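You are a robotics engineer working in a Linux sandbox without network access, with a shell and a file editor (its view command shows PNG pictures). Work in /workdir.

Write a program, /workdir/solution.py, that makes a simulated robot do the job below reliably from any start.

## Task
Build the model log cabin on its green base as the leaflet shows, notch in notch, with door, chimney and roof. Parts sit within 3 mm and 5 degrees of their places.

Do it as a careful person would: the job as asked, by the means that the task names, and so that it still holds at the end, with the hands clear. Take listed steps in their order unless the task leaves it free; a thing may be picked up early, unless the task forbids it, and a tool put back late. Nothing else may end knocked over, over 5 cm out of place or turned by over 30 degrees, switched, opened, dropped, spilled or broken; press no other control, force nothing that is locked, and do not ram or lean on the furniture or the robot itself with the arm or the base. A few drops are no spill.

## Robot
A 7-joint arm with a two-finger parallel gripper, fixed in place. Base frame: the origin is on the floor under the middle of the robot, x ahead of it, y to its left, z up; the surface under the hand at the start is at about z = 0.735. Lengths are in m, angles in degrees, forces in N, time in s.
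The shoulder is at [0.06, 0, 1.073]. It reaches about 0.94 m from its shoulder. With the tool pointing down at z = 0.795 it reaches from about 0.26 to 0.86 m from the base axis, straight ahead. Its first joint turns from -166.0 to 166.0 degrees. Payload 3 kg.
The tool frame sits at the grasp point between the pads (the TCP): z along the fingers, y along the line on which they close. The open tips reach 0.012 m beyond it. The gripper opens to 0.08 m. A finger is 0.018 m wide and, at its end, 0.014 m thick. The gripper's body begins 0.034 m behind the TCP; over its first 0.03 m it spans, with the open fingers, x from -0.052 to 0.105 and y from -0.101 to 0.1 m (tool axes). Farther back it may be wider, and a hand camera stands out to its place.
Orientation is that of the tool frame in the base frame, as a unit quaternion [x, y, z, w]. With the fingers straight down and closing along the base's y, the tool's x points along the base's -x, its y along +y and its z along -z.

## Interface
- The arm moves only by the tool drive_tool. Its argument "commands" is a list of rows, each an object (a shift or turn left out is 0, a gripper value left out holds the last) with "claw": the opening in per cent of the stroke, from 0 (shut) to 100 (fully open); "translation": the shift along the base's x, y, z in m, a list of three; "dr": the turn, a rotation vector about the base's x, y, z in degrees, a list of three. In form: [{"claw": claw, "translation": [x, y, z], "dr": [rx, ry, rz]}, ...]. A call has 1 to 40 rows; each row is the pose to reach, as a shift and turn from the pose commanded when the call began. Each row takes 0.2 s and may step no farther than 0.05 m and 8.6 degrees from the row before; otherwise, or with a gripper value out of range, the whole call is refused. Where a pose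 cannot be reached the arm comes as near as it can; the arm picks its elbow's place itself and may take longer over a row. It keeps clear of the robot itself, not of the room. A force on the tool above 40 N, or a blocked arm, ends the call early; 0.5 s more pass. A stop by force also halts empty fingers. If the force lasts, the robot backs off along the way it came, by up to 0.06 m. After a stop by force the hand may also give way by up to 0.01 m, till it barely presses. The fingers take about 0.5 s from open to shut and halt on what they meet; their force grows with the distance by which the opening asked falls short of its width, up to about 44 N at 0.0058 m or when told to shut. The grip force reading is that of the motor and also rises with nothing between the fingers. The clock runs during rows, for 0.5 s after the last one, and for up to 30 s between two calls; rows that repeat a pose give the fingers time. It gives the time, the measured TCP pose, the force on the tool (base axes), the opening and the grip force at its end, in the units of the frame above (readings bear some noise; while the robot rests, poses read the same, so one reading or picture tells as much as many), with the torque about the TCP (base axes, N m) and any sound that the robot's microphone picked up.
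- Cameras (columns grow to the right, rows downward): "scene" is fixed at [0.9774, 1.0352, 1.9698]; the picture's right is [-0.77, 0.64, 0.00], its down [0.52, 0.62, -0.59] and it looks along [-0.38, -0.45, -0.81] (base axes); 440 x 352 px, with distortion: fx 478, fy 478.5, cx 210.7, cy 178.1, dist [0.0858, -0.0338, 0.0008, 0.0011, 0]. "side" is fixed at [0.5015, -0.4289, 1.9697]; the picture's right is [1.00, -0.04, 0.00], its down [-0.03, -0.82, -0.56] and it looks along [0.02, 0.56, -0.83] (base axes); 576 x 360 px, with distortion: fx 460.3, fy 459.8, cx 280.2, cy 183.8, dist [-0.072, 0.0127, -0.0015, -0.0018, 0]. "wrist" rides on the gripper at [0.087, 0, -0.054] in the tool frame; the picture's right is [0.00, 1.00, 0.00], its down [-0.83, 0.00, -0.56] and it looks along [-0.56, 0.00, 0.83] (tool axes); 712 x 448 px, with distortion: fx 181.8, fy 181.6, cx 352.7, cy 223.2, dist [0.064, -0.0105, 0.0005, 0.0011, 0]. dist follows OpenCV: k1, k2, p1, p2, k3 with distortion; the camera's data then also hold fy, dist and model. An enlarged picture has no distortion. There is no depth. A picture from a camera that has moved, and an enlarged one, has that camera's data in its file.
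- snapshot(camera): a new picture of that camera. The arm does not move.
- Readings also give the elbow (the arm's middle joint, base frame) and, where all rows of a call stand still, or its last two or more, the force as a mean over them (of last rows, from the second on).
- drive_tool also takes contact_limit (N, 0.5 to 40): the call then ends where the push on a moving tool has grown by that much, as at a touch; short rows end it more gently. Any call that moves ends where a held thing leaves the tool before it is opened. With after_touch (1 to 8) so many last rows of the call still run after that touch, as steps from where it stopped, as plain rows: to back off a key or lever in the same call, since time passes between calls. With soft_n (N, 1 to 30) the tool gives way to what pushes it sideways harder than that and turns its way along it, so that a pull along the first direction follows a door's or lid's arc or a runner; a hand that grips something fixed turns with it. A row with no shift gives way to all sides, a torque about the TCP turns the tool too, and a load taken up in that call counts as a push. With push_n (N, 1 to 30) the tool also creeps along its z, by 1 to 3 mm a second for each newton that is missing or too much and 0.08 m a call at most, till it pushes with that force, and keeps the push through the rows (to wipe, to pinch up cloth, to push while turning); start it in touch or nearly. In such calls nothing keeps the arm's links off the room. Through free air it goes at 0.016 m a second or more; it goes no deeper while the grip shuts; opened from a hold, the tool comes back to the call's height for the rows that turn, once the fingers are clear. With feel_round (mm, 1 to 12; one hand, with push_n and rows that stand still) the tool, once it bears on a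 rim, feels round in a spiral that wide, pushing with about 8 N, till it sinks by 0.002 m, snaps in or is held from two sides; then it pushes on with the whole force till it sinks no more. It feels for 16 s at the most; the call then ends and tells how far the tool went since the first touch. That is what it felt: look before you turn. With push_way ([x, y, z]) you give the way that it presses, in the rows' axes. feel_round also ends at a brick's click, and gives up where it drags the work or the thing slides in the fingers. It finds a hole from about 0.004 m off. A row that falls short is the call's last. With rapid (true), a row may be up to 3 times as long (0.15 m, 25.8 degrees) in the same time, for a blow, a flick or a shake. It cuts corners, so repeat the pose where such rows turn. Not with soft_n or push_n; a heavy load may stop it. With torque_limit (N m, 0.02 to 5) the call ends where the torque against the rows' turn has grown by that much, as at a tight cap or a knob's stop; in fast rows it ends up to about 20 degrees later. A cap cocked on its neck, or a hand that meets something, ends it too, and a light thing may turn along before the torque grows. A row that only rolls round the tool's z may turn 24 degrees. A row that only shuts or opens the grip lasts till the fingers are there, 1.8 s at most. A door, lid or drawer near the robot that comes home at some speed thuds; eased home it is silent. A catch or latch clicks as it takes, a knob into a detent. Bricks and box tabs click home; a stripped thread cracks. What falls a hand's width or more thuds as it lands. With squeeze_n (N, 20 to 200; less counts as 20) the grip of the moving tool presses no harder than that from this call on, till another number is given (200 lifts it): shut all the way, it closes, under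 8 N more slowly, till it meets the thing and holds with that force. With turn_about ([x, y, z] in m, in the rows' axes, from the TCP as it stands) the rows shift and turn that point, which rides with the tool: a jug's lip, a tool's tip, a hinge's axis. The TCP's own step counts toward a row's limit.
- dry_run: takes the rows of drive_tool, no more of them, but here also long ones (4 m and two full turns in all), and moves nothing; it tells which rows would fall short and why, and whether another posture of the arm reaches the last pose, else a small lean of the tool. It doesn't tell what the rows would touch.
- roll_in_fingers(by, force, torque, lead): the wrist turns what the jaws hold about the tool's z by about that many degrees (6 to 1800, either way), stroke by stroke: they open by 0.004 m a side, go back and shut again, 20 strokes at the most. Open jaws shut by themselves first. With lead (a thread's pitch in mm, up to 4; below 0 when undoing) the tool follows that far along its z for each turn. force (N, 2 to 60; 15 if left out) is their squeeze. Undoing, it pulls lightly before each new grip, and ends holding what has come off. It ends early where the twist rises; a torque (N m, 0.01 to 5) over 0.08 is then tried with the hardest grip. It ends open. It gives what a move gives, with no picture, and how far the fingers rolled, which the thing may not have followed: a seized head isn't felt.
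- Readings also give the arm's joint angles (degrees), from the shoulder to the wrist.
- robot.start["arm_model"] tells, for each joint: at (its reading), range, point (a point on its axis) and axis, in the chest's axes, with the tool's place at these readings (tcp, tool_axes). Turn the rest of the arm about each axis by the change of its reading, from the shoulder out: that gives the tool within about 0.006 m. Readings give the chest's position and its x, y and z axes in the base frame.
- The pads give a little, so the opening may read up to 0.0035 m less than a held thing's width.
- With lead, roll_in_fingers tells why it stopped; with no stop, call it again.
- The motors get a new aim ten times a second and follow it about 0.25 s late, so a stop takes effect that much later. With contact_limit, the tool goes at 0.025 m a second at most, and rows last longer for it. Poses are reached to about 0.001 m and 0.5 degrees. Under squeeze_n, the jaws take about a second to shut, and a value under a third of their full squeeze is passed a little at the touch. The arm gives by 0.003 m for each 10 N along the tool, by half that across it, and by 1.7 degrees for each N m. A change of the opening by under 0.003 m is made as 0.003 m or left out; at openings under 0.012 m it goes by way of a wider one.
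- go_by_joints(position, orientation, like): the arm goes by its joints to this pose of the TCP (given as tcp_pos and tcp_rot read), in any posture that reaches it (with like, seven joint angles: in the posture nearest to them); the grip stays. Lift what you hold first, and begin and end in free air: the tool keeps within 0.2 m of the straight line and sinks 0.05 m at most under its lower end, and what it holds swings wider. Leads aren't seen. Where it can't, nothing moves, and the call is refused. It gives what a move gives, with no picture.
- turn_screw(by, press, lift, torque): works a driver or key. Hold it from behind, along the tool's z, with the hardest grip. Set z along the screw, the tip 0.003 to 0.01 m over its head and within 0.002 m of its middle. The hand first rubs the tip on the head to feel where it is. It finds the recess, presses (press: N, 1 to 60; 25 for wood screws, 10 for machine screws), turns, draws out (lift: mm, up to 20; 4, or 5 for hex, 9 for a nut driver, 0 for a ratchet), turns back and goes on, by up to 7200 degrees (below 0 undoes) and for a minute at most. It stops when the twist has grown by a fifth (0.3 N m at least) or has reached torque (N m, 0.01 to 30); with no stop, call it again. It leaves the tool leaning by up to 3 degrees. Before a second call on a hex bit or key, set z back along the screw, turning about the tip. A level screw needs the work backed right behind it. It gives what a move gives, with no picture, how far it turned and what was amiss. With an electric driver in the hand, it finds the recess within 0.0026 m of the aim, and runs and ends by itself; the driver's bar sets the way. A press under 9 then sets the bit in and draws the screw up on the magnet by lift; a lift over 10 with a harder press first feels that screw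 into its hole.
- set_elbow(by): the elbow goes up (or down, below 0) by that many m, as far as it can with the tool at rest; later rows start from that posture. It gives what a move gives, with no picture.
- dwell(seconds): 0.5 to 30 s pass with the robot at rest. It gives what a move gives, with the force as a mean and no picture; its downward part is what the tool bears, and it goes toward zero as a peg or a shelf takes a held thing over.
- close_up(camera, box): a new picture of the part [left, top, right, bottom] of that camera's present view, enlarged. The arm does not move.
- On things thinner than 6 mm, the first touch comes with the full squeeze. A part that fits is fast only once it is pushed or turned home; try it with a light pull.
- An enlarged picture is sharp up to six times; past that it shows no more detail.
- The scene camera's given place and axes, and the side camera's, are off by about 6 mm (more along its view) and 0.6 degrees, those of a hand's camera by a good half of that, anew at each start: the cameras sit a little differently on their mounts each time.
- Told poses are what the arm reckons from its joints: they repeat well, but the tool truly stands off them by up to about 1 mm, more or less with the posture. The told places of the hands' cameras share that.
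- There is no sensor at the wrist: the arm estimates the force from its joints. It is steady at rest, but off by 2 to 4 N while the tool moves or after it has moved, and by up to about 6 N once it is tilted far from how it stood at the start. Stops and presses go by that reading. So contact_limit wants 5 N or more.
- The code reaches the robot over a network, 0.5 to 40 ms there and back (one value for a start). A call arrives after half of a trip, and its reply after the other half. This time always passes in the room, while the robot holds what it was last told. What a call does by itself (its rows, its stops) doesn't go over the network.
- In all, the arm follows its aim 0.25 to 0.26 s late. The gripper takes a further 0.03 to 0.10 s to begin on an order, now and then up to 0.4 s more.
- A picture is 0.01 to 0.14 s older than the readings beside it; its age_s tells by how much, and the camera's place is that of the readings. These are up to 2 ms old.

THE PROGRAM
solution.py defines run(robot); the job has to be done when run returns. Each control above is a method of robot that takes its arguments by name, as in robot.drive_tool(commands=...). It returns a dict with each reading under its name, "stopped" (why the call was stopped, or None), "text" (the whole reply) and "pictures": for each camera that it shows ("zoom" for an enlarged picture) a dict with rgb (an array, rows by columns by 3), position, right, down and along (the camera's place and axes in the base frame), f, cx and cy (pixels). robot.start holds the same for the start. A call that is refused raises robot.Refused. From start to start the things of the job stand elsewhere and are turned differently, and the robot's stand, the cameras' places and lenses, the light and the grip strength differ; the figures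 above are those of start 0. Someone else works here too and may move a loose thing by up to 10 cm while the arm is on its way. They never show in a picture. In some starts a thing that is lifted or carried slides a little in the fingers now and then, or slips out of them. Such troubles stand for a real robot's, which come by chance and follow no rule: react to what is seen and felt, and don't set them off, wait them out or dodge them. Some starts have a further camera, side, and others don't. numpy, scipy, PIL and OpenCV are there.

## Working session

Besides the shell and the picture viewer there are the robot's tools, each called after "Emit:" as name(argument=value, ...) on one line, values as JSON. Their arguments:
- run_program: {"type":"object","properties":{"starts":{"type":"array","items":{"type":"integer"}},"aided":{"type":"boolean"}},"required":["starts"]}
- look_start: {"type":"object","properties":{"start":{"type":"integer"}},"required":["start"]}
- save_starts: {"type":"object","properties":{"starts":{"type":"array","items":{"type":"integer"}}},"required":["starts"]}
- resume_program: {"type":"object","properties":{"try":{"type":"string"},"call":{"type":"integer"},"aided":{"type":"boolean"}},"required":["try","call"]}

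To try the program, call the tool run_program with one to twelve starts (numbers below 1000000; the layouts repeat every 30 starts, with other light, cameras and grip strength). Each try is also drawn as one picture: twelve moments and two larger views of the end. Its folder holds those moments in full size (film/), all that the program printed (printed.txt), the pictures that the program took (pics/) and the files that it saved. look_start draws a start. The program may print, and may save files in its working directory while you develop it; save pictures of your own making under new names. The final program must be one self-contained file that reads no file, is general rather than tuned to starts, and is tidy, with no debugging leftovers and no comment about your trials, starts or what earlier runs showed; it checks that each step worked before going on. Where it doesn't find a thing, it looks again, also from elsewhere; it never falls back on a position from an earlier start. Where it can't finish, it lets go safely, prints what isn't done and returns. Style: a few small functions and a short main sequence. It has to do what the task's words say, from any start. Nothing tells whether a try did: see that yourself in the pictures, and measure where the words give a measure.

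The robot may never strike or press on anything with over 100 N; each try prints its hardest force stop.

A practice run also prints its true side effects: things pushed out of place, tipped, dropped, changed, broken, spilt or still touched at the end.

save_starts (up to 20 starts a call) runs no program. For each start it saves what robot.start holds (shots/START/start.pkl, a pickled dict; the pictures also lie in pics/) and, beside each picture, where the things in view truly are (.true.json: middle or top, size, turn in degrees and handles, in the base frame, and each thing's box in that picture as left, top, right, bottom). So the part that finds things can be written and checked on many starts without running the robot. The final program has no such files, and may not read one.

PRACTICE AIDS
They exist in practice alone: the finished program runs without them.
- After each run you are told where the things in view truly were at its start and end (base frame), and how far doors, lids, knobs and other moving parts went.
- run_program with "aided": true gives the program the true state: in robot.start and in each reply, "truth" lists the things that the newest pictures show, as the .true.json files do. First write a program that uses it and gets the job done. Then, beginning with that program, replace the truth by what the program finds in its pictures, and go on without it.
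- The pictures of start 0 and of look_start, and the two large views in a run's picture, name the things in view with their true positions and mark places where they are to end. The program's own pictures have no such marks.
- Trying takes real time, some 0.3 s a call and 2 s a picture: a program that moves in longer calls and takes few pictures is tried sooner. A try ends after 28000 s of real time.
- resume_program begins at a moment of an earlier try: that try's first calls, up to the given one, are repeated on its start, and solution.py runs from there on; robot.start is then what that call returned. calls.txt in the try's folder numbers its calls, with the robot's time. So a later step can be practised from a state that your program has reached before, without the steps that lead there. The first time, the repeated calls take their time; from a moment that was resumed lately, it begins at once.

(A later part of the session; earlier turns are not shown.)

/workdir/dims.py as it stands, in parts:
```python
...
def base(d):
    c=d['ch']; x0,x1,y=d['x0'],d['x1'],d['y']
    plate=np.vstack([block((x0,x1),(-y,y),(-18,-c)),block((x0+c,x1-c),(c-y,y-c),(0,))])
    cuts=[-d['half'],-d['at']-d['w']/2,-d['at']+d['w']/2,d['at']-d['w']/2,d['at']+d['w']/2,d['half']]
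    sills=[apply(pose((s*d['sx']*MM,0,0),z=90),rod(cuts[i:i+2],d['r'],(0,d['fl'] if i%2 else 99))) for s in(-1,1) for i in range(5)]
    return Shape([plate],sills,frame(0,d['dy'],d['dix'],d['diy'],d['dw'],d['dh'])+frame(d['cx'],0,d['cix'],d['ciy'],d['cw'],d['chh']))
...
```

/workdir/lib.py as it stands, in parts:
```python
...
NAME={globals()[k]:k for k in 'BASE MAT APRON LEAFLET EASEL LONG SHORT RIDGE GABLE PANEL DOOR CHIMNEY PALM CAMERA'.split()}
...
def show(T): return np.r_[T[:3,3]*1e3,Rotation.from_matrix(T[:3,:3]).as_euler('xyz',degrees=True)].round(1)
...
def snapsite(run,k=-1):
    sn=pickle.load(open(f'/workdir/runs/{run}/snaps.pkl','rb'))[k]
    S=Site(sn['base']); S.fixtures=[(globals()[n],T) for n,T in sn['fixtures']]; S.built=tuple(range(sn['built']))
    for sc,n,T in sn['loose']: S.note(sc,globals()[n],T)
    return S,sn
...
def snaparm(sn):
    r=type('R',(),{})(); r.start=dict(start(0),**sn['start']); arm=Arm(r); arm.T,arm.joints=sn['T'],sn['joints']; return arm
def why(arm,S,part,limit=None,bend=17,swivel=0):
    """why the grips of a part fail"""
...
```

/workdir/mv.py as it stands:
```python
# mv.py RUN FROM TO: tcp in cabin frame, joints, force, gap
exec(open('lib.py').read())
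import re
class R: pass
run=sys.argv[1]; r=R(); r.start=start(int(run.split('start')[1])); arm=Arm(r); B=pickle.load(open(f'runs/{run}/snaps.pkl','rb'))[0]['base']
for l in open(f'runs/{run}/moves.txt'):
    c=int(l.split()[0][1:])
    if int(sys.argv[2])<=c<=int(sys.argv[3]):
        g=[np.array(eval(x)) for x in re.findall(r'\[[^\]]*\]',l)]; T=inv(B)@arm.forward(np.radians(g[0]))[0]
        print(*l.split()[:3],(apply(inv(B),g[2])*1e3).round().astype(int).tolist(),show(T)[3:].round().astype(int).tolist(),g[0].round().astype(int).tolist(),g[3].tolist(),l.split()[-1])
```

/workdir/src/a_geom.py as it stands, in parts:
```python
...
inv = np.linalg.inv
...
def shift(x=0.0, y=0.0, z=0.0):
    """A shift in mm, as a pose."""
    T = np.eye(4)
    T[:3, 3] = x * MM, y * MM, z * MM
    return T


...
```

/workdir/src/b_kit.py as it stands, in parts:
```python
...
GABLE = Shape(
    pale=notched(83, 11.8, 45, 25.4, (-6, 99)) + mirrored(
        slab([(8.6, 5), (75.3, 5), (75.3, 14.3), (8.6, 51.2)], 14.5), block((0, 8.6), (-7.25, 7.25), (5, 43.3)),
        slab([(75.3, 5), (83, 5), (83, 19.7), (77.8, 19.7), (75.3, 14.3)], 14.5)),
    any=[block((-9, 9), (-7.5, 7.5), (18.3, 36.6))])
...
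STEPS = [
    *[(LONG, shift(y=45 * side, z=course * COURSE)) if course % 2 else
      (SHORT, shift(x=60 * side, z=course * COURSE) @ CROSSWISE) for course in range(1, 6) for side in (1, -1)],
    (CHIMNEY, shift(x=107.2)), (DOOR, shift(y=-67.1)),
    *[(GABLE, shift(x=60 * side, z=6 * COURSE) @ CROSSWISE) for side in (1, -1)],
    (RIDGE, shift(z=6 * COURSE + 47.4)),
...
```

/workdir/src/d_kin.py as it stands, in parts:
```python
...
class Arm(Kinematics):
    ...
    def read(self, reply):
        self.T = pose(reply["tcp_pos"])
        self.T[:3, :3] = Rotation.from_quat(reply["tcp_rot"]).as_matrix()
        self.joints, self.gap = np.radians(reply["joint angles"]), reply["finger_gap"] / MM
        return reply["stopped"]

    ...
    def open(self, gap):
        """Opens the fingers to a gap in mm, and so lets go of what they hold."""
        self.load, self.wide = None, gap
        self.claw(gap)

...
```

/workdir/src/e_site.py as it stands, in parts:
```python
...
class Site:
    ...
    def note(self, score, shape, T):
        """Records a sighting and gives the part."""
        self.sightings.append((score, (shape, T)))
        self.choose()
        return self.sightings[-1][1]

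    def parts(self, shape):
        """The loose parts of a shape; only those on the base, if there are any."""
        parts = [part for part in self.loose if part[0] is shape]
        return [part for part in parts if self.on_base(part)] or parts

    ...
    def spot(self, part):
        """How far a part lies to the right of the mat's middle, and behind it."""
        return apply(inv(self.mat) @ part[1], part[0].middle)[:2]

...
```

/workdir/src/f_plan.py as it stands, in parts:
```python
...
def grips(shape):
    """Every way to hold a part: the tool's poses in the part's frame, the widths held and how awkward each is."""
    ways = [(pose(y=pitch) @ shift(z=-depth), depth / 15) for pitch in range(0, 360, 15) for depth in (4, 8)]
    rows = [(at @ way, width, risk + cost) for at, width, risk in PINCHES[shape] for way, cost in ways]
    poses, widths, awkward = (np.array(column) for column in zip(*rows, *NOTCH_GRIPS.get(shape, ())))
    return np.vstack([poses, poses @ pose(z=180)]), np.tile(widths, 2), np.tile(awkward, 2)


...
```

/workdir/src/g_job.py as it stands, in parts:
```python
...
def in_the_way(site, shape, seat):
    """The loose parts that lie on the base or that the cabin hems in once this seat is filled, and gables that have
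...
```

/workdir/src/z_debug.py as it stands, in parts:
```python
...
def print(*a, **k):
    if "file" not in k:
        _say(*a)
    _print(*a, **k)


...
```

```bash
cd /workdir && export OMP_NUM_THREADS=1 OPENBLAS_NUM_THREADS=1 && python mv.py 057_start121 177 179; python mv.py 057_start121 286 288; grep "long log" runs/057_start121/log.txt | grep "sight\|take" | grep "\-2[2-5][0-9]\.[0-9]* *\-" | sed 's/  */ /g' | cut -c1-120| tail -8; grep -h "take" runs/0[345]*/log.txt | grep -c "81\.4\|66\.[34] " ; cat > t92.py <<'EOF'
exec(open('lib.py').read())
S,sn=snapsite('057_start21'); arm=snaparm(sn); B=inv(S.base)
print([(NAME[p[0]],round(sc,2),show(B@p[1])) for sc,p in S.sightings if p[0] is GABLE],show(B@S.fixtures[1][1]),show(B@S.mat))
part=S.parts(GABLE)[0]
for built in (13,12):
    S.built=tuple(range(built)); c,ex=why(arm,S,part); print(built,dict(c)); W=grips(GABLE)[1]
    print({r:[show(grips(GABLE)[0][k])[:3].round().tolist() for k in ks if W[k]==25.3] for r,ks in ex.items() if r!='floor'})
S.note(1,GABLE,S.base@shift(252,30,-6)); S.setbacks=1;c,ex=why(arm,S,part); print(dict(c))
print([NAME[p[0]] for p in in_the_way(S,*STEPS[12])],S.spot(part))
EOF
python t92.py | sed 's/  */ /g'
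```

```text
c177 drive 300.1 [-150, -248, -10] [179, 5, -117] [69, 21, -17, 163, -28, -9, 63] [1.5, -0.6, 0.3] 0.0636
c178 drive 301.2 [-150, -247, -10] [179, 5, -117] [70, 21, -18, 163, -27, -9, 63] [1.3, 1.0, 1.0] 0.0146
c179 drive 302.1 [-150, -247, -10] [179, 5, -117] [70, 21, -18, 163, -27, -9, 63] [1.4, 1.1, 1.0] 0.0146
c286 drive 455.8 [-143, -248, -8] [180, 4, -116] [64, 20, -14, 163, -27, -6, 59] [0.7, 0.4, -0.2] 0.0636
c287 drive 456.9 [-143, -248, -8] [180, 4, -116] [64, 20, -14, 163, -27, -6, 59] [0.9, 0.5, 0.2] 0.0146
c288 drive 457.9 [-143, -248, -8] [180, 4, -116] [64, 20, -14, 163, -27, -6, 59] [1.0, 0.6, 0.1] 0.0146
c174 sight long log 0.71 [ -69.7 -225.8 -14.4 93.5 0.1 2.8] pic49
c175 sight long log 0.67 [ -69.7 -225.8 -14.4 95.4 0.1 2.8] pic50
c177 take long log 0 [-150.2 -247.6 -9.5 178.7 5.1 -117. ] [-81.4 6. 16.7 90. -90. 0. ] 
c281 sight long log 0.69 [ -62.4 -224.9 -15.2 88.7 0. 3.8] pic74
c284 sight long log 0.68 [ -62.8 -224.8 -15.1 89. 0. 3.9] pic75
c286 take long log 0 [-142.9 -247.8 -8. 179.6 3.9 -115.8] [ -81.4 6.2 17.7 -180. -85. -90. ] 
c305 sight long log 0.7 [ -53. -224.8 -14.7 90.4 -0.1 3.7] pic79
c307 take long log 0 [ -52.9 -226.3 -6.7 -169.6 -0.5 3.9] [ 0. 7.9 1.4 100. 0. 0. ] 
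30
[('GABLE', np.float64(0.46), array([251.8, 118.9, -15.1, 95.6, 0.3, 179.8]))] [-85.4 167.3 -27.1 -0. 0. -3.5] [ 11.6 -48.9 -27.1 -0. 0. -0.3]
13 {'floor': 108, 'hit APRON': 4, 'hit MAT': 21, 'arm': 6, 'ik': 2, 'hit BASE': 1}
{'hit APRON': [], 'hit MAT': [[70.0, 6.0, -18.0], [70.0, 6.0, -17.0], [-70.0, 6.0, -18.0], [70.0, 6.0, -18.0], [70.0, 6.0, -17.0], [-70.0, 6.0, -18.0]], 'arm': [[70.0, 11.0, -18.0], [70.0, 11.0, -17.0], [70.0, 11.0, -18.0], [70.0, 11.0, -17.0]], 'ik': [[-70.0, 11.0, -18.0], [-70.0, 11.0, -18.0]], 'hit BASE': []}
12 {'floor': 108, 'hit APRON': 4, 'hit MAT': 21, 'arm': 4, 'ok': 2, 'ik': 2, 'hit BASE': 1}
{'hit APRON': [], 'hit MAT': [[70.0, 6.0, -18.0], [70.0, 6.0, -17.0], [-70.0, 6.0, -18.0], [70.0, 6.0, -18.0], [70.0, 6.0, -17.0], [-70.0, 6.0, -18.0]], 'arm': [[70.0, 11.0, -18.0], [70.0, 11.0, -18.0]], 'ok': [[70.0, 11.0, -17.0], [70.0, 11.0, -17.0]], 'ik': [[-70.0, 11.0, -18.0], [-70.0, 11.0, -18.0]], 'hit BASE': []}
{'floor': 108, 'hit APRON': 2, 'hit GABLE': 2, 'hit MAT': 21, 'arm': 4, 'ok': 2, 'ik': 2, 'hit BASE': 1}
['GABLE'] [0.23943926 0.18852603]grep: warning: stray \ before -
```

```bash
cd /workdir && wc -l src/*.py && cat mk.sh mkfinal.sh
```

```text
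  204 src/a_geom.py
  125 src/b_kit.py
  255 src/c_view.py
  155 src/d_kin.py
  229 src/e_site.py
  284 src/f_plan.py
  462 src/g_job.py
  157 src/z_debug.py
 1871 total
cat /workdir/src/*.py > /workdir/solution.py
cat /workdir/src/[a-g]_*.py > /workdir/solution.py
```

```bash
cd /workdir && cat src/a_geom.py src/b_kit.py
```

```text
"""Builds the model log cabin.

Every thing is known as a solid model. The hand camera finds the models by their edges and colours. Each part
is then gripped in a way that is free of collisions at both ends, measured in the hand over its place,
lowered by feel, let go and checked.
"""
import collections
import contextlib
import copy
import functools
import itertools

import cv2
import numpy as np
from scipy.spatial import ConvexHull, cKDTree
from scipy.spatial.transform import Rotation

MM = 0.001
inv = np.linalg.inv
norm = np.linalg.norm


# ---------------------------------------------------------------- Poses and solids

def pose(at=(0, 0, 0), x=0.0, y=0.0, z=0.0):
    """A 4x4 pose: turned about x, then y, then z (degrees), and put at a point."""
    T = np.eye(4)
    T[:3, :3] = Rotation.from_euler("xyz", [x, y, z], degrees=True).as_matrix()
    T[:3, 3] = at
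    return T


def shift(x=0.0, y=0.0, z=0.0):
    """A shift in mm, as a pose."""
    T = np.eye(4)
    T[:3, 3] = x * MM, y * MM, z * MM
    return T


def nudge(step):
    """The pose of a shift and a rotation vector (radians)."""
    T = np.eye(4)
    T[:3, :3] = cv2.Rodrigues(np.asarray(step[3:6], float))[0]
    T[:3, 3] = step[:3]
    return T


def turn(A, B):
    """The rotation vector (degrees, base axes) that leads from one pose to another."""
    return Rotation.from_matrix(B[:3, :3] @ A[:3, :3].T).as_rotvec(degrees=True)


def near(A, B, distance, angle):
    """Whether two poses agree within so many mm and degrees."""
    return norm((A - B)[:3, 3]) < distance * MM and norm(turn(A, B)) < angle


def straight(A, B, stride):
    """Poses on the straight way from A to B, at most a stride apart."""
    step = np.r_[(B - A)[:3, 3], np.radians(turn(A, B))]
    count, pivot = int(max(norm(step[:3]) / stride, norm(step[3:]) / 0.1)) + 1, pose(A[:3, 3])
    return [pivot @ nudge(step * (k + 1) / count) @ inv(pivot) @ A for k in range(count)]


def apply(T, points):
    return points @ T[:3, :3].T + T[:3, 3]


def unit(v):
    return v / np.maximum(norm(v, axis=-1, keepdims=True), 1e-12)


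def block(x, y, z):
    """The corners of a box given by its spans in mm."""
    return np.array(list(itertools.product(x, y, z))) * MM


def bevelled(x, y, z, width, height):
    """A box whose edges at the second z are bevelled."""
    narrow = [np.add(span, (width, -width)) for span in (x, y)]
    return np.vstack([block(x, y, (z[0], z[1] - height * np.sign(z[1] - z[0]))), block(*narrow, z[1:])])


def slab(outline, thickness):
    """An outline of (x, z) in mm, drawn out along y."""
    return np.array([(x, y, z) for x, z in outline for y in (-thickness / 2, thickness / 2)]) * MM


def rod(x, radius, z):
    """A round piece along x, cut flat to the span z."""
    lo, hi = np.arcsin(np.clip(np.array(z) / radius, -1, 1))
    angles = np.linspace(lo, hi, 1 + round((hi - lo) / np.pi * 12))
    return np.array([(end, side * radius * np.cos(a), radius * np.sin(a))
                     for end in x for side in (-1, 1) for a in angles]) * MM


def notched(half, radius, notch, width, cut, rest=(-99, 99)):
    """A log along x with notches at +-notch, where only the span of z named by cut is left."""
    ends = [-half, -notch - width / 2, -notch + width / 2, notch - width / 2, notch + width / 2, half]
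    return [rod(ends[i:i + 2], radius, cut if i % 2 else rest) for i in range(5)]


def moved(T, solids):
    return [apply(T, corners) for corners in solids]


def mirrored(*solids):
    """The solids and their copies half a turn about z."""
    return [*solids, *moved(pose(z=180), solids)]


class Shape:
    """A union of convex solids, given as lists of corner points under the names of their paints."""

    def __init__(self, **paints):
        self.paints, self.planes, samples, names = paints, [], [], []
        for name, solids in paints.items():
            hulls = [ConvexHull(corners) for corners in solids]
            planes = [np.unique(h.equations.round(7), axis=0) for h in hulls]
            samples.append(self.bare(np.vstack([self.edge_samples(h) for h in hulls]), planes))
            names += [name] * len(samples[-1])
            self.planes += planes
        self.point, self.tangent, self.n1, self.n2 = np.vstack(samples).transpose(1, 0, 2)
        self.paint = np.array([list(PAINTS).index(name) for name in names])
        self.sharp = np.sum(self.n1 * self.n2, axis=1) < 0.9
        self.inner = self.point - 3 * MM * unit(self.n1 + self.n2)
        self.corners = np.vstack([corners for solids in paints.values() for corners in solids])
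        self.low, self.high = self.corners.min(0), self.corners.max(0)
        self.middle, self.radius = (self.low + self.high) / 2, norm(self.high - self.low) / 2

    @staticmethod
    def edge_samples(hull):
        """Rows of (point, tangent, the two faces' normals) along the edges of a hull."""
        rows = []
        for i, (triangle, neighbours) in enumerate(zip(hull.simplices, hull.neighbors)):
            for k, j in enumerate(neighbours):
                n1, n2 = hull.equations[[i, j], :3]
                a, b = hull.points[np.delete(triangle, k)]
                if i < j and n1 @ n2 < 0.9999:
                    count = int(norm(b - a) / (2.5 * MM)) + 1
                    along = a + (b - a) * (np.arange(count)[:, None] + 0.5) / count
                    rows.append(np.stack(np.broadcast_arrays(along, unit(b - a), n1, n2), axis=1))
        return np.vstack(rows)

    def bare(self, edges, planes):
        """The samples that are still edges, outer or inner ones, when the solids are joined."""
        point, _, n1, n2 = edges.transpose(1, 0, 2)
        out, side = 0.2 * MM * unit(n1 + n2), 0.2 * MM * unit(n1 - n2)
        first, second, both = (self.distance(point + probe, planes) > 0
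                               for probe in (0.35 * out + side, 0.35 * out - side, 2 * out))
        edges[~first, 2] *= -1
        edges[~second, 3] *= -1
        return edges[first & second | (first ^ second) & ~both]

    def distance(self, points, planes=None):
        """About how far points (in the shape's frame) lie outside it; below 0 inside."""
        return np.min([(points @ p[:, :3].T + p[:, 3]).max(-1) for p in planes or self.planes], axis=0)

    def hides(self, points, eye):
        """Which points (in the shape's frame) it hides from the eye."""
        hidden = np.zeros(len(points), bool)
        for p in self.planes:
            outside = points @ p[:, :3].T + p[:, 3] + 0.15 * MM
            slope = (eye - points) @ p[:, :3].T + 1e-12
            cut = -outside / slope
            hidden |= np.where(slope < 0, cut, 0).max(1).clip(0) < np.where(slope > 0, cut, 1).min(1).clip(None, 1)
        return hidden

    def outline(self, eye):
        """Indices of the edge samples that show from the eye (in the shape's frame)."""
        facing1, facing2 = (np.sum(n * (eye - self.point), axis=1) > 0 for n in (self.n1, self.n2))
        index = np.flatnonzero((facing1 ^ facing2) | (facing1 & self.sharp))
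        return index[~self.hides(self.point[index], eye)]


def touches(a, A, b, B, margin):
    """Whether shape a at pose A comes within the margin of shape b at pose B."""
    middle = (A[:3, :3] @ a.middle + A[:3, 3] - B[:3, 3]) @ B[:3, :3]
    if (abs(middle - b.middle) > b.high - b.middle + a.radius + margin).any():
        return False
    for one, other, T in ((a, b, inv(B) @ A), (b, a, inv(A) @ B)):
        if (abs(apply(T, one.middle) - other.middle) - abs(T[:3, :3]) @ (one.high - one.middle) > other.high - other.middle + margin).any():
            return False
        points = apply(T, one.point)
        points = points[np.all((points > other.low - margin) & (points < other.high + margin), axis=1)]
        if len(points) and other.distance(points).min() < margin:
            return True
    return False


def resting(shape, T):
    """The shape turned as by T, with its middle over the origin and its lowest point at z = 0."""
    return pose(-np.r_[apply(T, shape.middle)[:2], apply(T, shape.corners)[:, 2].min()]) @ T


# How well the a and b of a Lab colour suit each paint: 0 or less not at all, 1 or more fully.
PAINTS = {
    "log": lambda a, b: np.minimum((a - 5) / 10, (b - 0.6 * a) / 6),
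    "red": lambda a, b: np.minimum((a - 10) / 10, (1.3 * a - b) / 6),
    "green": lambda a, b: (-a - 3) / 6,
    "pale": lambda a, b: np.minimum((b - 2) / 8, (0.62 * b - a + 3) / 6),
    "grey": lambda a, b: (28 - np.hypot(a, b)) / 10,
    "any": lambda a, b: np.ones_like(a),
}


# ---------------------------------------------------------------- The kit (mm)

def socket(x, y, height):
    """A rim with a lead-in round an opening of the given half sizes."""
    def wall(inner, length):
        outline = [(0, 0), (4.3, 0), (4.3, height), (1.5, height), (0, height - 1.5)]
        return slab([(inner + u, z) for u, z in outline], 2 * length + 8.6)
    return mirrored(wall(x, y), apply(pose(z=90), wall(y, x)))


@functools.cache
def fingers(gap):
    """The fingers in the tool's frame, opened by that many mm."""
    g = gap / 2
    return Shape(any=mirrored(
        block((-9, 9), (g, g + 14), (-5.6, 12)), block((-10.5, 10.5), (g + 13, g + 26), (-34, -22)),
        np.vstack([block((-9, 9), (g + 8, g + 15), [-5.6]), block((-10.5, 10.5), (g + 17, g + 26), [-22])])))


def fingertips(gap):
    """What the hand camera sees of the fingers' ends: dark pads on pale backs."""
    pad, back = (mirrored(block((-9, 9), np.add(span, gap / 2), (-5.6, 9))) for span in ((0, 9.5), (9.5, 13.5)))
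    return Shape(grey=pad, any=back)


PALM = Shape(any=[np.vstack([block((-19, 19), (-101, 101), [-33]), block((-24, 24), (-106, 106), [-43]),
                             block((-34, 34), (-106, 106), (-75, -107))]),
                  block((-56, -29), (-17, 17), (-87, -42)), block((-48, 48), (-48, 48), (-170, -105))])
CAMERA = Shape(any=[block((70, 118), (-20, 20), (-90, -45)), block((30, 80), (-10, 10), (-107, -68))])
BASE = Shape(
    green=[bevelled((-105.3, 132.4), (-92, 92), (-18, 0), 1.6, 3.5)],
    log=mirrored(*moved(shift(x=60) @ pose(z=90), notched(75, 12, 45, 25.3, (0, 6), (0, 99)))),
    grey=moved(shift(y=-67.1), socket(20.5, 4.5, 10)) + moved(shift(x=107.2), socket(15.5, 18.5, 12)))
MAT = Shape(grey=[block((-438, 438), (-148, 148), (0, 9)), *moved(shift(-392.5, 101.5, 9), socket(20.5, 4.5, 10))])
APRON = Shape(any=[block((-441, 441), (-151, 151), (0, 9))])
TABLE_TOP = Shape(any=[block((-605, 605), (-200, 500), (-9, 200))])
LEAFLET = Shape(grey=moved(shift(z=9) @ pose(x=-30), [block((-210, 210), (0, 1), (0, 297))]))
EASEL = Shape(any=moved(pose(z=90), [slab([(-10, 0), (147, 272), (155, 272), (200, 0)], 430)]))
LONG = Shape(log=notched(90, 12, 60, 25.4, (-6, 6)))
SHORT = Shape(log=notched(75, 12, 45, 25.4, (-6, 6)))
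RIDGE = Shape(log=notched(85, 7.9, 60, 15.3, (-4.1, 4.1)))
GABLE = Shape(
    pale=notched(83, 11.8, 45, 25.4, (-6, 99)) + mirrored(
        slab([(8.6, 5), (75.3, 5), (75.3, 14.3), (8.6, 51.2)], 14.5), block((0, 8.6), (-7.25, 7.25), (5, 43.3)),
        slab([(75.3, 5), (83, 5), (83, 19.7), (77.8, 19.7), (75.3, 14.3)], 14.5)),
    any=[block((-9, 9), (-7.5, 7.5), (18.3, 36.6))])
GABLE.paint[(GABLE.point[:, 2] < 7 * MM) & (abs(GABLE.point[:, 0]) < 82.5 * MM)] = list(PAINTS).index("log")
PANEL = Shape(
    green=[block((-82.5, 82.5), (-35, 35), (0, 4.8))],
    log=[bevelled((-70, 70), (-6, 6), (4.8, 17.8), 2, 2)],
    any=mirrored(bevelled((41, 51), (-20, 20), (0, -6.2), 2.5, 3)))
DOOR = Shape(red=[block((-20, 20), (-4, 4), (0, 58))], any=[block((-10.3, 10.3), (-4.3, 4.3), (35.8, 50.2))])
CHIMNEY = Shape(grey=[block((-15, 15), (-18, 18), (0, 121.6)), block((-17, 17), (-20, 20), (121.6, 129))],
                any=[block((-9, 9), (-12, 12), (128, 129.2))])

NAMES = {LONG: "long log", SHORT: "short log", RIDGE: "ridge pole", GABLE: "gable", PANEL: "roof panel",
         DOOR: "door", CHIMNEY: "chimney"}
LOGS = LONG, SHORT, RIDGE
UPRIGHT, CROSSWISE = np.eye(4), pose(z=90)
SURFACE, HIGH = 0.735, 0.37
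TABLE = -27
COURSE = 12.3
HOVER, LIFT = 60, 40

# The leaflet's steps: each part with its seat, measured from the middle of the cabin on top of the base.
STEPS = [
    *[(LONG, shift(y=45 * side, z=course * COURSE)) if course % 2 else
      (SHORT, shift(x=60 * side, z=course * COURSE) @ CROSSWISE) for course in range(1, 6) for side in (1, -1)],
    (CHIMNEY, shift(x=107.2)), (DOOR, shift(y=-67.1)),
    *[(GABLE, shift(x=60 * side, z=6 * COURSE) @ CROSSWISE) for side in (1, -1)],
    (RIDGE, shift(z=6 * COURSE + 47.4)),
    *[(PANEL, pose(z=side) @ shift(y=-44.2, z=6 * COURSE + 31.5) @ pose(x=28.95)) for side in (180, 0)]]


@functools.cache
def cabin(steps):
    """The base with the parts of these steps, as one shape."""
    paints = collections.defaultdict(list)
    for shape, seat in [(BASE, UPRIGHT), *[STEPS[step] for step in steps]]:
        for name, solids in shape.paints.items():
            paints[name] += moved(seat, solids)
    return Shape(**paints)


def log_pinches(width, *offsets):
    return [(shift(x=x * side) @ pose(x=roll), width, x / 65)
            for x in offsets for side in (1, -1)[:1 + bool(x)] for roll in range(0, 180, 5)]


def notch_grips(x, width, *rolls):
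    """Tool poses that pinch the end piece of a log, from above or from the side, with one finger in the notch."""
    return [(pose(x=roll) @ shift(x * side, 0, 7.7) @ pose(z=way) @ shift(x=across) @ pose(y=180 + lean) @ shift(9, 0, -12), width, risk)
            for roll, side, way in itertools.product(rolls, (1, -1), (90, -90))
            for lean, across, risk in ((0, 9, 3.5), (85, -5, 3.5), (90, -6, 3.5), (85, -0.5, 3.8), (90, -1, 3.8))]


# Where each part can be pinched: the middle between the pads, with y as the line of closing, the width
# and how unsure the hold is.
PINCHES = {
    LONG: log_pinches(23, 0, 18, 36.6, 46, 75, 83),
    SHORT: log_pinches(23, 0, 20, 31, 68),
    RIDGE: log_pinches(15, 0, 20, 38, 50, 79),
    GABLE: [(shift(x=x, z=31 - abs(x) / 6), 14.5, abs(x) / 65) for x in (0, 20, -20, 36, -36, 46, -46)]
    + [(shift(x * side, y, top / 2 - 5.9) @ pose(x=90), top + 11.8, 1 + x / 130 + abs(y) / 6)
       for x, top in ((8.6, 51.2), (78, 19.7)) for side in (1, -1) for y in (0, 3, -3)],
    PANEL: [(shift(x=x, z=15), 12, abs(x) / 65) for x in (0, 25, -25, 50, -50)],
    DOOR: [(shift(y=y, z=z) @ way, width, abs(y) / 65 + (z < 48)) for y in (0, 4, -4, 9.5, -9.5)
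           for z, way, width in ((48 + abs(y) / 2.4, CROSSWISE, 40), (10, CROSSWISE, 40), (29, pose(x=90), 58))]
    + [(shift(x=x, z=48), 8, 1) for x in (10, -10)],
    CHIMNEY: [(shift(z=z) @ way, width, ((105 - z) / 52) ** 2)
              for z in (105, 65, 20) for way, width in ((UPRIGHT, 36), (CROSSWISE, 30))]}
NOTCH_GRIPS = {LONG: notch_grips(81.35, 17.3, 0, 180), SHORT: notch_grips(66.35, 17.3, 0, 180), GABLE: notch_grips(70.35, 25.3, 180)}

# How far the tool may lean from upright to take or set a part, in degrees.
LEANS = {shape: 42 if shape in LOGS else 62 for shape in NAMES} | {GABLE: 92}

# By how many mm the fingers may stop short of their usual hold where they have no room for it.
SHORTS = {shape: (0, 3) if shape in LOGS else (0,) for shape in NAMES} | {CHIMNEY: (0, 8)}

# The ways in which parts can rest on the table, the best to set them down in first.
RESTS = {shape: [UPRIGHT] for shape in NAMES} | {
    DOOR: [UPRIGHT, pose(x=90), pose(y=90)], CHIMNEY: [UPRIGHT, pose(x=90), pose(y=90)],
    GABLE: [pose(y=90), pose(x=96), UPRIGHT]}
```

```bash
cd /workdir && cat src/f_plan.py
```

```text
# ---------------------------------------------------------------- Planning

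# By how many mm the fingers may open wider than a part, the best first.
TAKING, LEAVING = np.array([16, 10, 7]), np.array([20, 10, 5])
EXTREMES = np.vstack([PALM.corners[:4], CAMERA.corners[:8]])


def clear(movers, things, floor, margin=1.5 * MM):
    """Whether the moving shapes keep a margin to the things and the table."""
    return (all(apply(T, shape.corners)[:, 2].min() > floor + margin for shape, T in movers)
            and not any(touches(*mover, *thing, margin) for mover in movers for thing in things))


def wobbly(part):
    """Whether a part is a gable that stands on its round foot."""
    return part[0] is GABLE and part[1][2, 2] > 0.9


def hand_at(T, gap):
    return [(fingers(round(gap)), T), (PALM, T), (CAMERA, T)]


def arm_clear(arm, joints, things, floor):
    """Whether the forearm and the wrist, taken as a row of balls, keep off the things and the table."""
    tool, points, axes = arm.forward(joints)
    balls = np.vstack([np.linspace(points[3], points[4], 6), points[4] + np.outer((0.04, -0.04), axes[5]),
                       (tool @ shift(z=-200))[:3, 3]])
    return balls[:, 2].min() > floor + 0.09 and all(
        shape.distance(apply(inv(T), balls)).min() > 0.08
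        for shape, T in things if shape is EASEL or T[2, 3] + 2 * shape.radius + 0.08 > balls[:, 2].min())


@functools.cache
def grips(shape):
    """Every way to hold a part: the tool's poses in the part's frame, the widths held and how awkward each is."""
    ways = [(pose(y=pitch) @ shift(z=-depth), depth / 15) for pitch in range(0, 360, 15) for depth in (4, 8)]
    rows = [(at @ way, width, risk + cost) for at, width, risk in PINCHES[shape] for way, cost in ways]
    poses, widths, awkward = (np.array(column) for column in zip(*rows, *NOTCH_GRIPS.get(shape, ())))
    return np.vstack([poses, poses @ pose(z=180)]), np.tile(widths, 2), np.tile(awkward, 2)


def strain(arm, site, T, limit):
    """How awkward tool poses are for the arm; infinite where they lean past the limit or are plainly impossible."""
    lean = np.degrees(np.arccos(np.clip(-T[..., 2, 2], -1, 1)))
    twist = abs(arm.bearings(T)[1] - arm.limits[6].mean())
    wrist = (T @ shift(z=-207))[..., :3, 3] - arm.shoulder
    cramp = np.maximum(0.335 - norm(wrist[..., :2], axis=-1), 0)
    lowest = T[..., 2, 3] + (T[..., 2, :3] @ EXTREMES.T).min(-1)
    possible = (lean < limit) & (norm(wrist, axis=-1) < arm.span) & (lowest > site.floor)
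    return np.where(possible, lean / 40 + (twist / np.pi) ** 4 + 20 * cramp, np.inf)


def handy(joints, T, bend=17):
    """Whether the arm has a posture with the elbow up and the wrist so bent that small moves need no great turns."""
    if joints is None:
        return False
    elbow, forearm, wrist = abs(np.degrees(joints[[2, 4, 5]]))
    return elbow < 35 and (wrist > bend or forearm < 25 and T[2, 2] < -0.95)


def opening(arm, site, T, gaps, others, own=(), margin=1.5 * MM):
    """The first of the gaps with which the hand has room to come to a pose and to leave it, or None.
    It keeps well off the mat's edge, since a nudge to the mat topples what stands on it."""
    def room(tool, gap, things=(*own, *others, (APRON, site.mat))):
        return clear(hand_at(tool, gap), things, site.floor, margin)

    def reached(joints):
        return handy(joints, T, 5 if site.setbacks > 2 else 17) and arm_clear(arm, joints, others, site.floor)

    joints = arm.solve(T) if room(T, gaps[-1]) else None
    if (not reached(joints) or not all(reached(arm.solve(away, joints)) for away in (T @ shift(z=-HOVER), shift(z=LIFT) @ T))
            or not all(room(shift(z=rise) @ T, gaps[-1], others) for rise in (10, 25, LIFT))):
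        return None
    return next((gap for gap in gaps if all(room(T @ shift(z=-back), gap) for back in range(0, HOVER + 1, 10))), None)


def release_gap(arm, site, goal):
    """The gap with which the part in the hand can be let go at a pose, or None."""
    tool, gaps = goal @ inv(arm.load[1]), arm.width + LEAVING
    return (opening(arm, site, tool, gaps[:2], site.things(), margin=2.5 * MM)
            or opening(arm, site, tool, gaps[1:], site.things(), margin=0))


Plan = collections.namedtuple("Plan", "cost part tool gap grip width")
Goal = collections.namedtuple("Goal", "pose cost useful", defaults=[0, lambda: True])


def choose_grips(arm, site, part, choices, short=0, swivel=0):
    """For each list of goals, the easiest way to take a part such that it can be set at one of them, or None.
    The fingers may stop short by some mm, or come down askew by some degrees and swivel the part as they shut.
    At first they keep well off standing gables; the more setbacks there have been, the more is left to chance."""
    @functools.cache
    def taking(k):
        free = not swivel or clear([(shape, shift(z=3) @ takes[k] @ inv(poses[k]))], others, site.floor, 0)
        return free and opening(arm, site, takes[k], np.minimum(widths[k] + abs(swivel) + TAKING, 80), others, [part])

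    def choose(goals):
        tools = np.array([goal.pose for goal in goals])[:, None] @ poses
        costs = np.add.outer([goal.cost for goal in goals], effort) + strain(arm, site, tools, limit)
        for j, k in zip(*np.unravel_index(np.argsort(costs, axis=None)[:np.isfinite(costs).sum()], costs.shape)):
            if (taking(k) and opening(arm, site, tools[j, k], widths[k] + LEAVING, others, [(shape, goals[j].pose)])
                    and goals[j].useful()):
                return Plan(costs[j, k], part, takes[k], taking(k), poses[k], widths[k])
        return None

    (shape, T), others, limit = part, site.things(part), LEANS[part[0]] + 15 * (site.setbacks > 2)
    others += [(GABLE, other[1] @ shift(y=y, z=3)) for other in site.loose for y in (-3.5, 3.5)
               if wobbly(other) and other is not part and not site.setbacks]
    poses, widths, awkward = grips(shape)
    poses = poses @ shift(z=-short)
    takes = T @ poses
    takes[:, :3, :3] = pose(z=swivel)[:3, :3] @ takes[:, :3, :3]
    chance = np.random.default_rng(site.setbacks).random(len(poses)) * (site.setbacks // 2) / 2
    effort = awkward + strain(arm, site, takes, limit) + chance
    poses, widths, takes, effort = (column[np.isfinite(effort)] for column in (poses, widths, takes, effort))
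    return map(choose, choices)


def free_places(site, shape, rest):
    """Goals on the mat, well away from the cabin and the edges, where a part that rests in this way has most room.
    Logs had best lie crosswise, so that they cannot roll off the front."""
    mat, outline, places, chosen = site.mat, apply(resting(shape, rest), shape.point[::10]), [], []
    others = cKDTree(np.vstack([apply(T, other.point[::4])[:, :2] for other, T in site.things() if other is not MAT]))
    ways = [pose(z=yaw) for yaw in range(0, 180, 30 if shape in (GABLE, DOOR) else 90)]
    for way in ways:
        bounds = (MAT.high - abs(apply(way, outline)).max(0))[:2] / MM - 15
        bounds -= 35 * abs(way[:2, 1]) * (shape in LOGS) + np.array([0, 40]) * (shape is GABLE)
        for x, y in itertools.product(*(np.linspace(-r, r, int(r / 5) + 1) for r in bounds.clip(0))):
            T = mat @ shift(x, y, 9) @ way
            room = others.query(apply(T, outline)[:, :2])[0].min() / MM
            if abs((inv(site.base) @ T)[0, 3]) > 225 * MM and room > 15:
                places.append(Goal(T, 40 / room + abs(y) / 200 + abs(way[0, 0]) * (shape in LOGS)))
    for place in sorted(places, key=lambda place: place.cost):
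        if len(chosen) < 3 * len(ways) and not any(near(place.pose, other.pose, 70, 20) for other in chosen):
            chosen.append(place)
    return [Goal(T @ pose(z=half_turn) @ resting(shape, rest), cost)
            for T, cost, _ in chosen for half_turn in (0, 180)[:1 + (rest is not UPRIGHT)]]


def seatings(site, shape, seat):
    """Lists of poses in which a part may be let go into its seat, the best first. Where the arm cannot lean
    enough, a panel is set on its upper edge and tips on to the slope, and a log is laid in still rolled."""
    T = site.base @ seat
    if shape is PANEL:
        return [twins(shape, T @ shift(y=36 + tilt / 8) @ pose(x=-tilt) @ shift(y=-35)) for tilt in range(0, 29, 7)]
    rolls = np.array([0, 15, 30, 45, 60] if shape in LOGS else [0])
    rises = shape.high[1] * (np.cos(np.radians(60 - rolls)) - 0.5)
    return [[twin for x in {roll, -roll} for twin in twins(shape, T @ pose((0, 0, rise), x=x))]
            for roll, rise in zip(rolls, rises)]


def destinations(arm, site, shape, seat):
    """Lists of goals to bring a part to, the best first: its seat, then free places on the mat in each way to rest.
    Of those, the ones from which it can be brought on to a better goal come first."""
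    def leads_on(place, better):
        return functools.cache(lambda: any(choose_grips(arm, site, (shape, place), better)))

    def laid(places, roll):
        return [Goal(twin, *rest) for T, *rest in places for x in {roll, -roll} for twin in twins(shape, T @ pose(x=x))]

    seats = [] if seat is None else [[Goal(T) for T in poses] for poses in seatings(site, shape, seat)]
    yield from seats
    better = seats[:4]
    for rest in RESTS[shape]:
        if places := free_places(site, shape, rest):
            choices = [[Goal(T, cost, leads_on(T, better)) for T, cost, _ in places], places] if seats else [places]
            yield from itertools.starmap(laid, itertools.product(choices, range(0, 91 if shape in LOGS else 1, 15)))
            better = [*better, laid(places, 0)]


def choose_part(arm, site, parts, seat):
    """The plan for that one of the like parts which is easiest to bring nearer to the seat, or None. They go from
    the mat's middle outward, each making way for the next. But logs that may tip off its edge go first, and
    so do those on which a standing gable may topple."""
    def cost(plan):
        (shape, T), y = plan.part, site.spot(plan.part)[1]
        tipping = abs(T[2, 0]) > 0.03 or abs(y - MAT.low[1]) < 6 * MM
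        urgent = shape in LOGS and (tipping or any(map(wobbly, site.neighbours(plan.part, 0.035))))
        return plan.cost + 10 * min(abs(y), 0.15) + 1.5 * (y > 0) - 5 * urgent

    shape = parts[0][0]
    for knack in [(short, 0) for short in SHORTS[shape]] + [(0, swivel) for swivel in (15, -15, 30, -30)]:
        for plans in zip(*[choose_grips(arm, site, part, destinations(arm, site.without(part), shape, seat), *knack) for part in parts]):
            if any(plans):
                return min(filter(None, plans), key=cost)
    return None


def choose_goal(arm, site, seat):
    """The best pose to which the part in the hand can be brought."""
    shape, held = arm.load
    for goals in destinations(arm, site, shape, seat):
        tools = np.array([goal.pose for goal in goals]) @ inv(held)
        costs = strain(arm, site, tools, LEANS[shape] + 20) + [goal.cost for goal in goals]
        for k in np.argsort(costs)[:np.isfinite(costs).sum()]:
            if release_gap(arm, site, goals[k].pose) and goals[k].useful():
                return goals[k].pose
    raise Trouble(f"there is no place for the {NAMES[shape]}")


def hemmed_in(part, walls):
    """Whether these walls leave the hand little room straight over a part's middle."""
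    poses, widths, awkward = grips(part[0])
    tools, widths = part[1] @ poses[awkward < 0.6], widths[awkward < 0.6]
    plain = np.flatnonzero(tools[:, 2, 2] < min(tools[:, 2, 2].min() + 0.001, -0.9))
    return len(plain) > 0 and not any(clear(hand_at(tools[k], widths[k] + 10), walls, 0, 7 * MM) for k in plain)


def has_room(arm, site, T, margin):
    """Whether the hand and its load would keep clear of everything at a pose."""
    movers = hand_at(T, arm.gap) + ([(arm.load[0], T @ arm.load[1])] if arm.load else [])
    return clear(movers, site.things(), site.floor, margin)


def crossing(arm, site, a, b, margin):
    """Whether the arm and its load keep clear of everything while the joints go from a to b."""
    span = norm((arm.forward(a)[0] - arm.forward(b)[0])[:3, 3]) + 0.12 * abs(a - b).max()
    return all(has_room(arm, site, arm.forward(joints)[0], margin) and arm_clear(arm, joints, site.things(), site.floor)
               for joints in np.linspace(a, b, int(span / 0.015) + 2))


def find_route(arm, site, goal):
    """A free way for the hand and its load: straight up, across by the joints and straight down.
    Gives the pose at the top, the joint angles at the stages of the crossing and the margin that it keeps."""
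    def climb(T, joints, height):
        while T[2, 3] < height - MM:
            higher = pose((0, 0, min(0.01, height - T[2, 3]))) @ T
            if (solved := arm.solve(higher, joints)) is None:
                break
            T, joints = higher, solved
        return T, joints

    def inland(T, height, by):
        outward = (T[:3, 3] - arm.shoulder) * [1, 1, 0]
        return pose(unit(outward) * max(-by, 0.32 - norm(outward)) + (0, 0, max(0, height - T[2, 3]))) @ T

    def stages(a, b):
        span = max(norm((arm.forward(a)[0] - arm.forward(b)[0])[:3, 3]), 0.25 * abs(a - b)[:6].max())
        return np.linspace(a, b, int(span / 0.25) + 2)[1:]

    last = arm.solve(goal)
    detours = sorted(itertools.product((0, 0.02, 0.04, 0.07, 0.11, 0.16, 0.24, 0.33), (0, 0.06, 0.15)), key=sum)
    for margin, (rise, back) in itertools.product((10 * MM, 3 * MM), detours):
        height = min(max(arm.T[2, 3], goal[2, 3]), site.floor + 0.2) + rise
        up, first = climb(arm.T, arm.joints, height)
        between = [arm.solve(inland(T, height, back)) for T in (arm.T, goal) if back]
        if last is not None and all(joints is not None for joints in between):
            legs = list(itertools.pairwise([first, *between, climb(goal, last, height)[1]]))
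            if all(crossing(arm, site, *leg, margin) for leg in legs):
                return up, np.vstack([stages(*leg) for leg in legs]), margin
    raise Trouble("there is no free way")


def follow(arm, site, up, stages, margin):
    """Follows a route. The arm picks its own posture, so each stage is checked from where the joints truly are.
    Gives whether it got through."""
    if not near(arm.T, up, 3, 1):
        arm.move(up)
    for joints in stages:
        if not crossing(arm, site, arm.joints, joints, 0.6 * margin):
            return False
        if not (arm.load and arm.glide(joints)):
            arm.swing(joints)
    return True


def travel(arm, site, goal):
    """Takes the hand to a pose by a free way."""
    if not near(arm.T, goal, 20, 8) and not any(follow(arm, site, *find_route(arm, site, goal)) for _ in range(5)):
        raise Trouble("the arm does not keep to its way")
    if not near(arm.T, goal, 3, 1):
        arm.move(goal)


def overlook(arm, site, point, height, yaw):
    """Brings the hand about that high over a point, with the camera looking toward the yaw."""
    outward = unit((point - arm.shoulder) * [1, 1, 0])
    for aside, back, rise in itertools.product((0, 60, -60), (0, 0.06, -0.06, 0.12, 0.18, 0.25), (0, 0.08, 0.16)):
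        T = pose(point - back * outward + (0, 0, height + rise), y=180, z=yaw + aside)
        if arm.solve(T) is not None and has_room(arm, site, T, 20 * MM):
            return travel(arm, site, T)
    raise Trouble("a place cannot be looked at")
```

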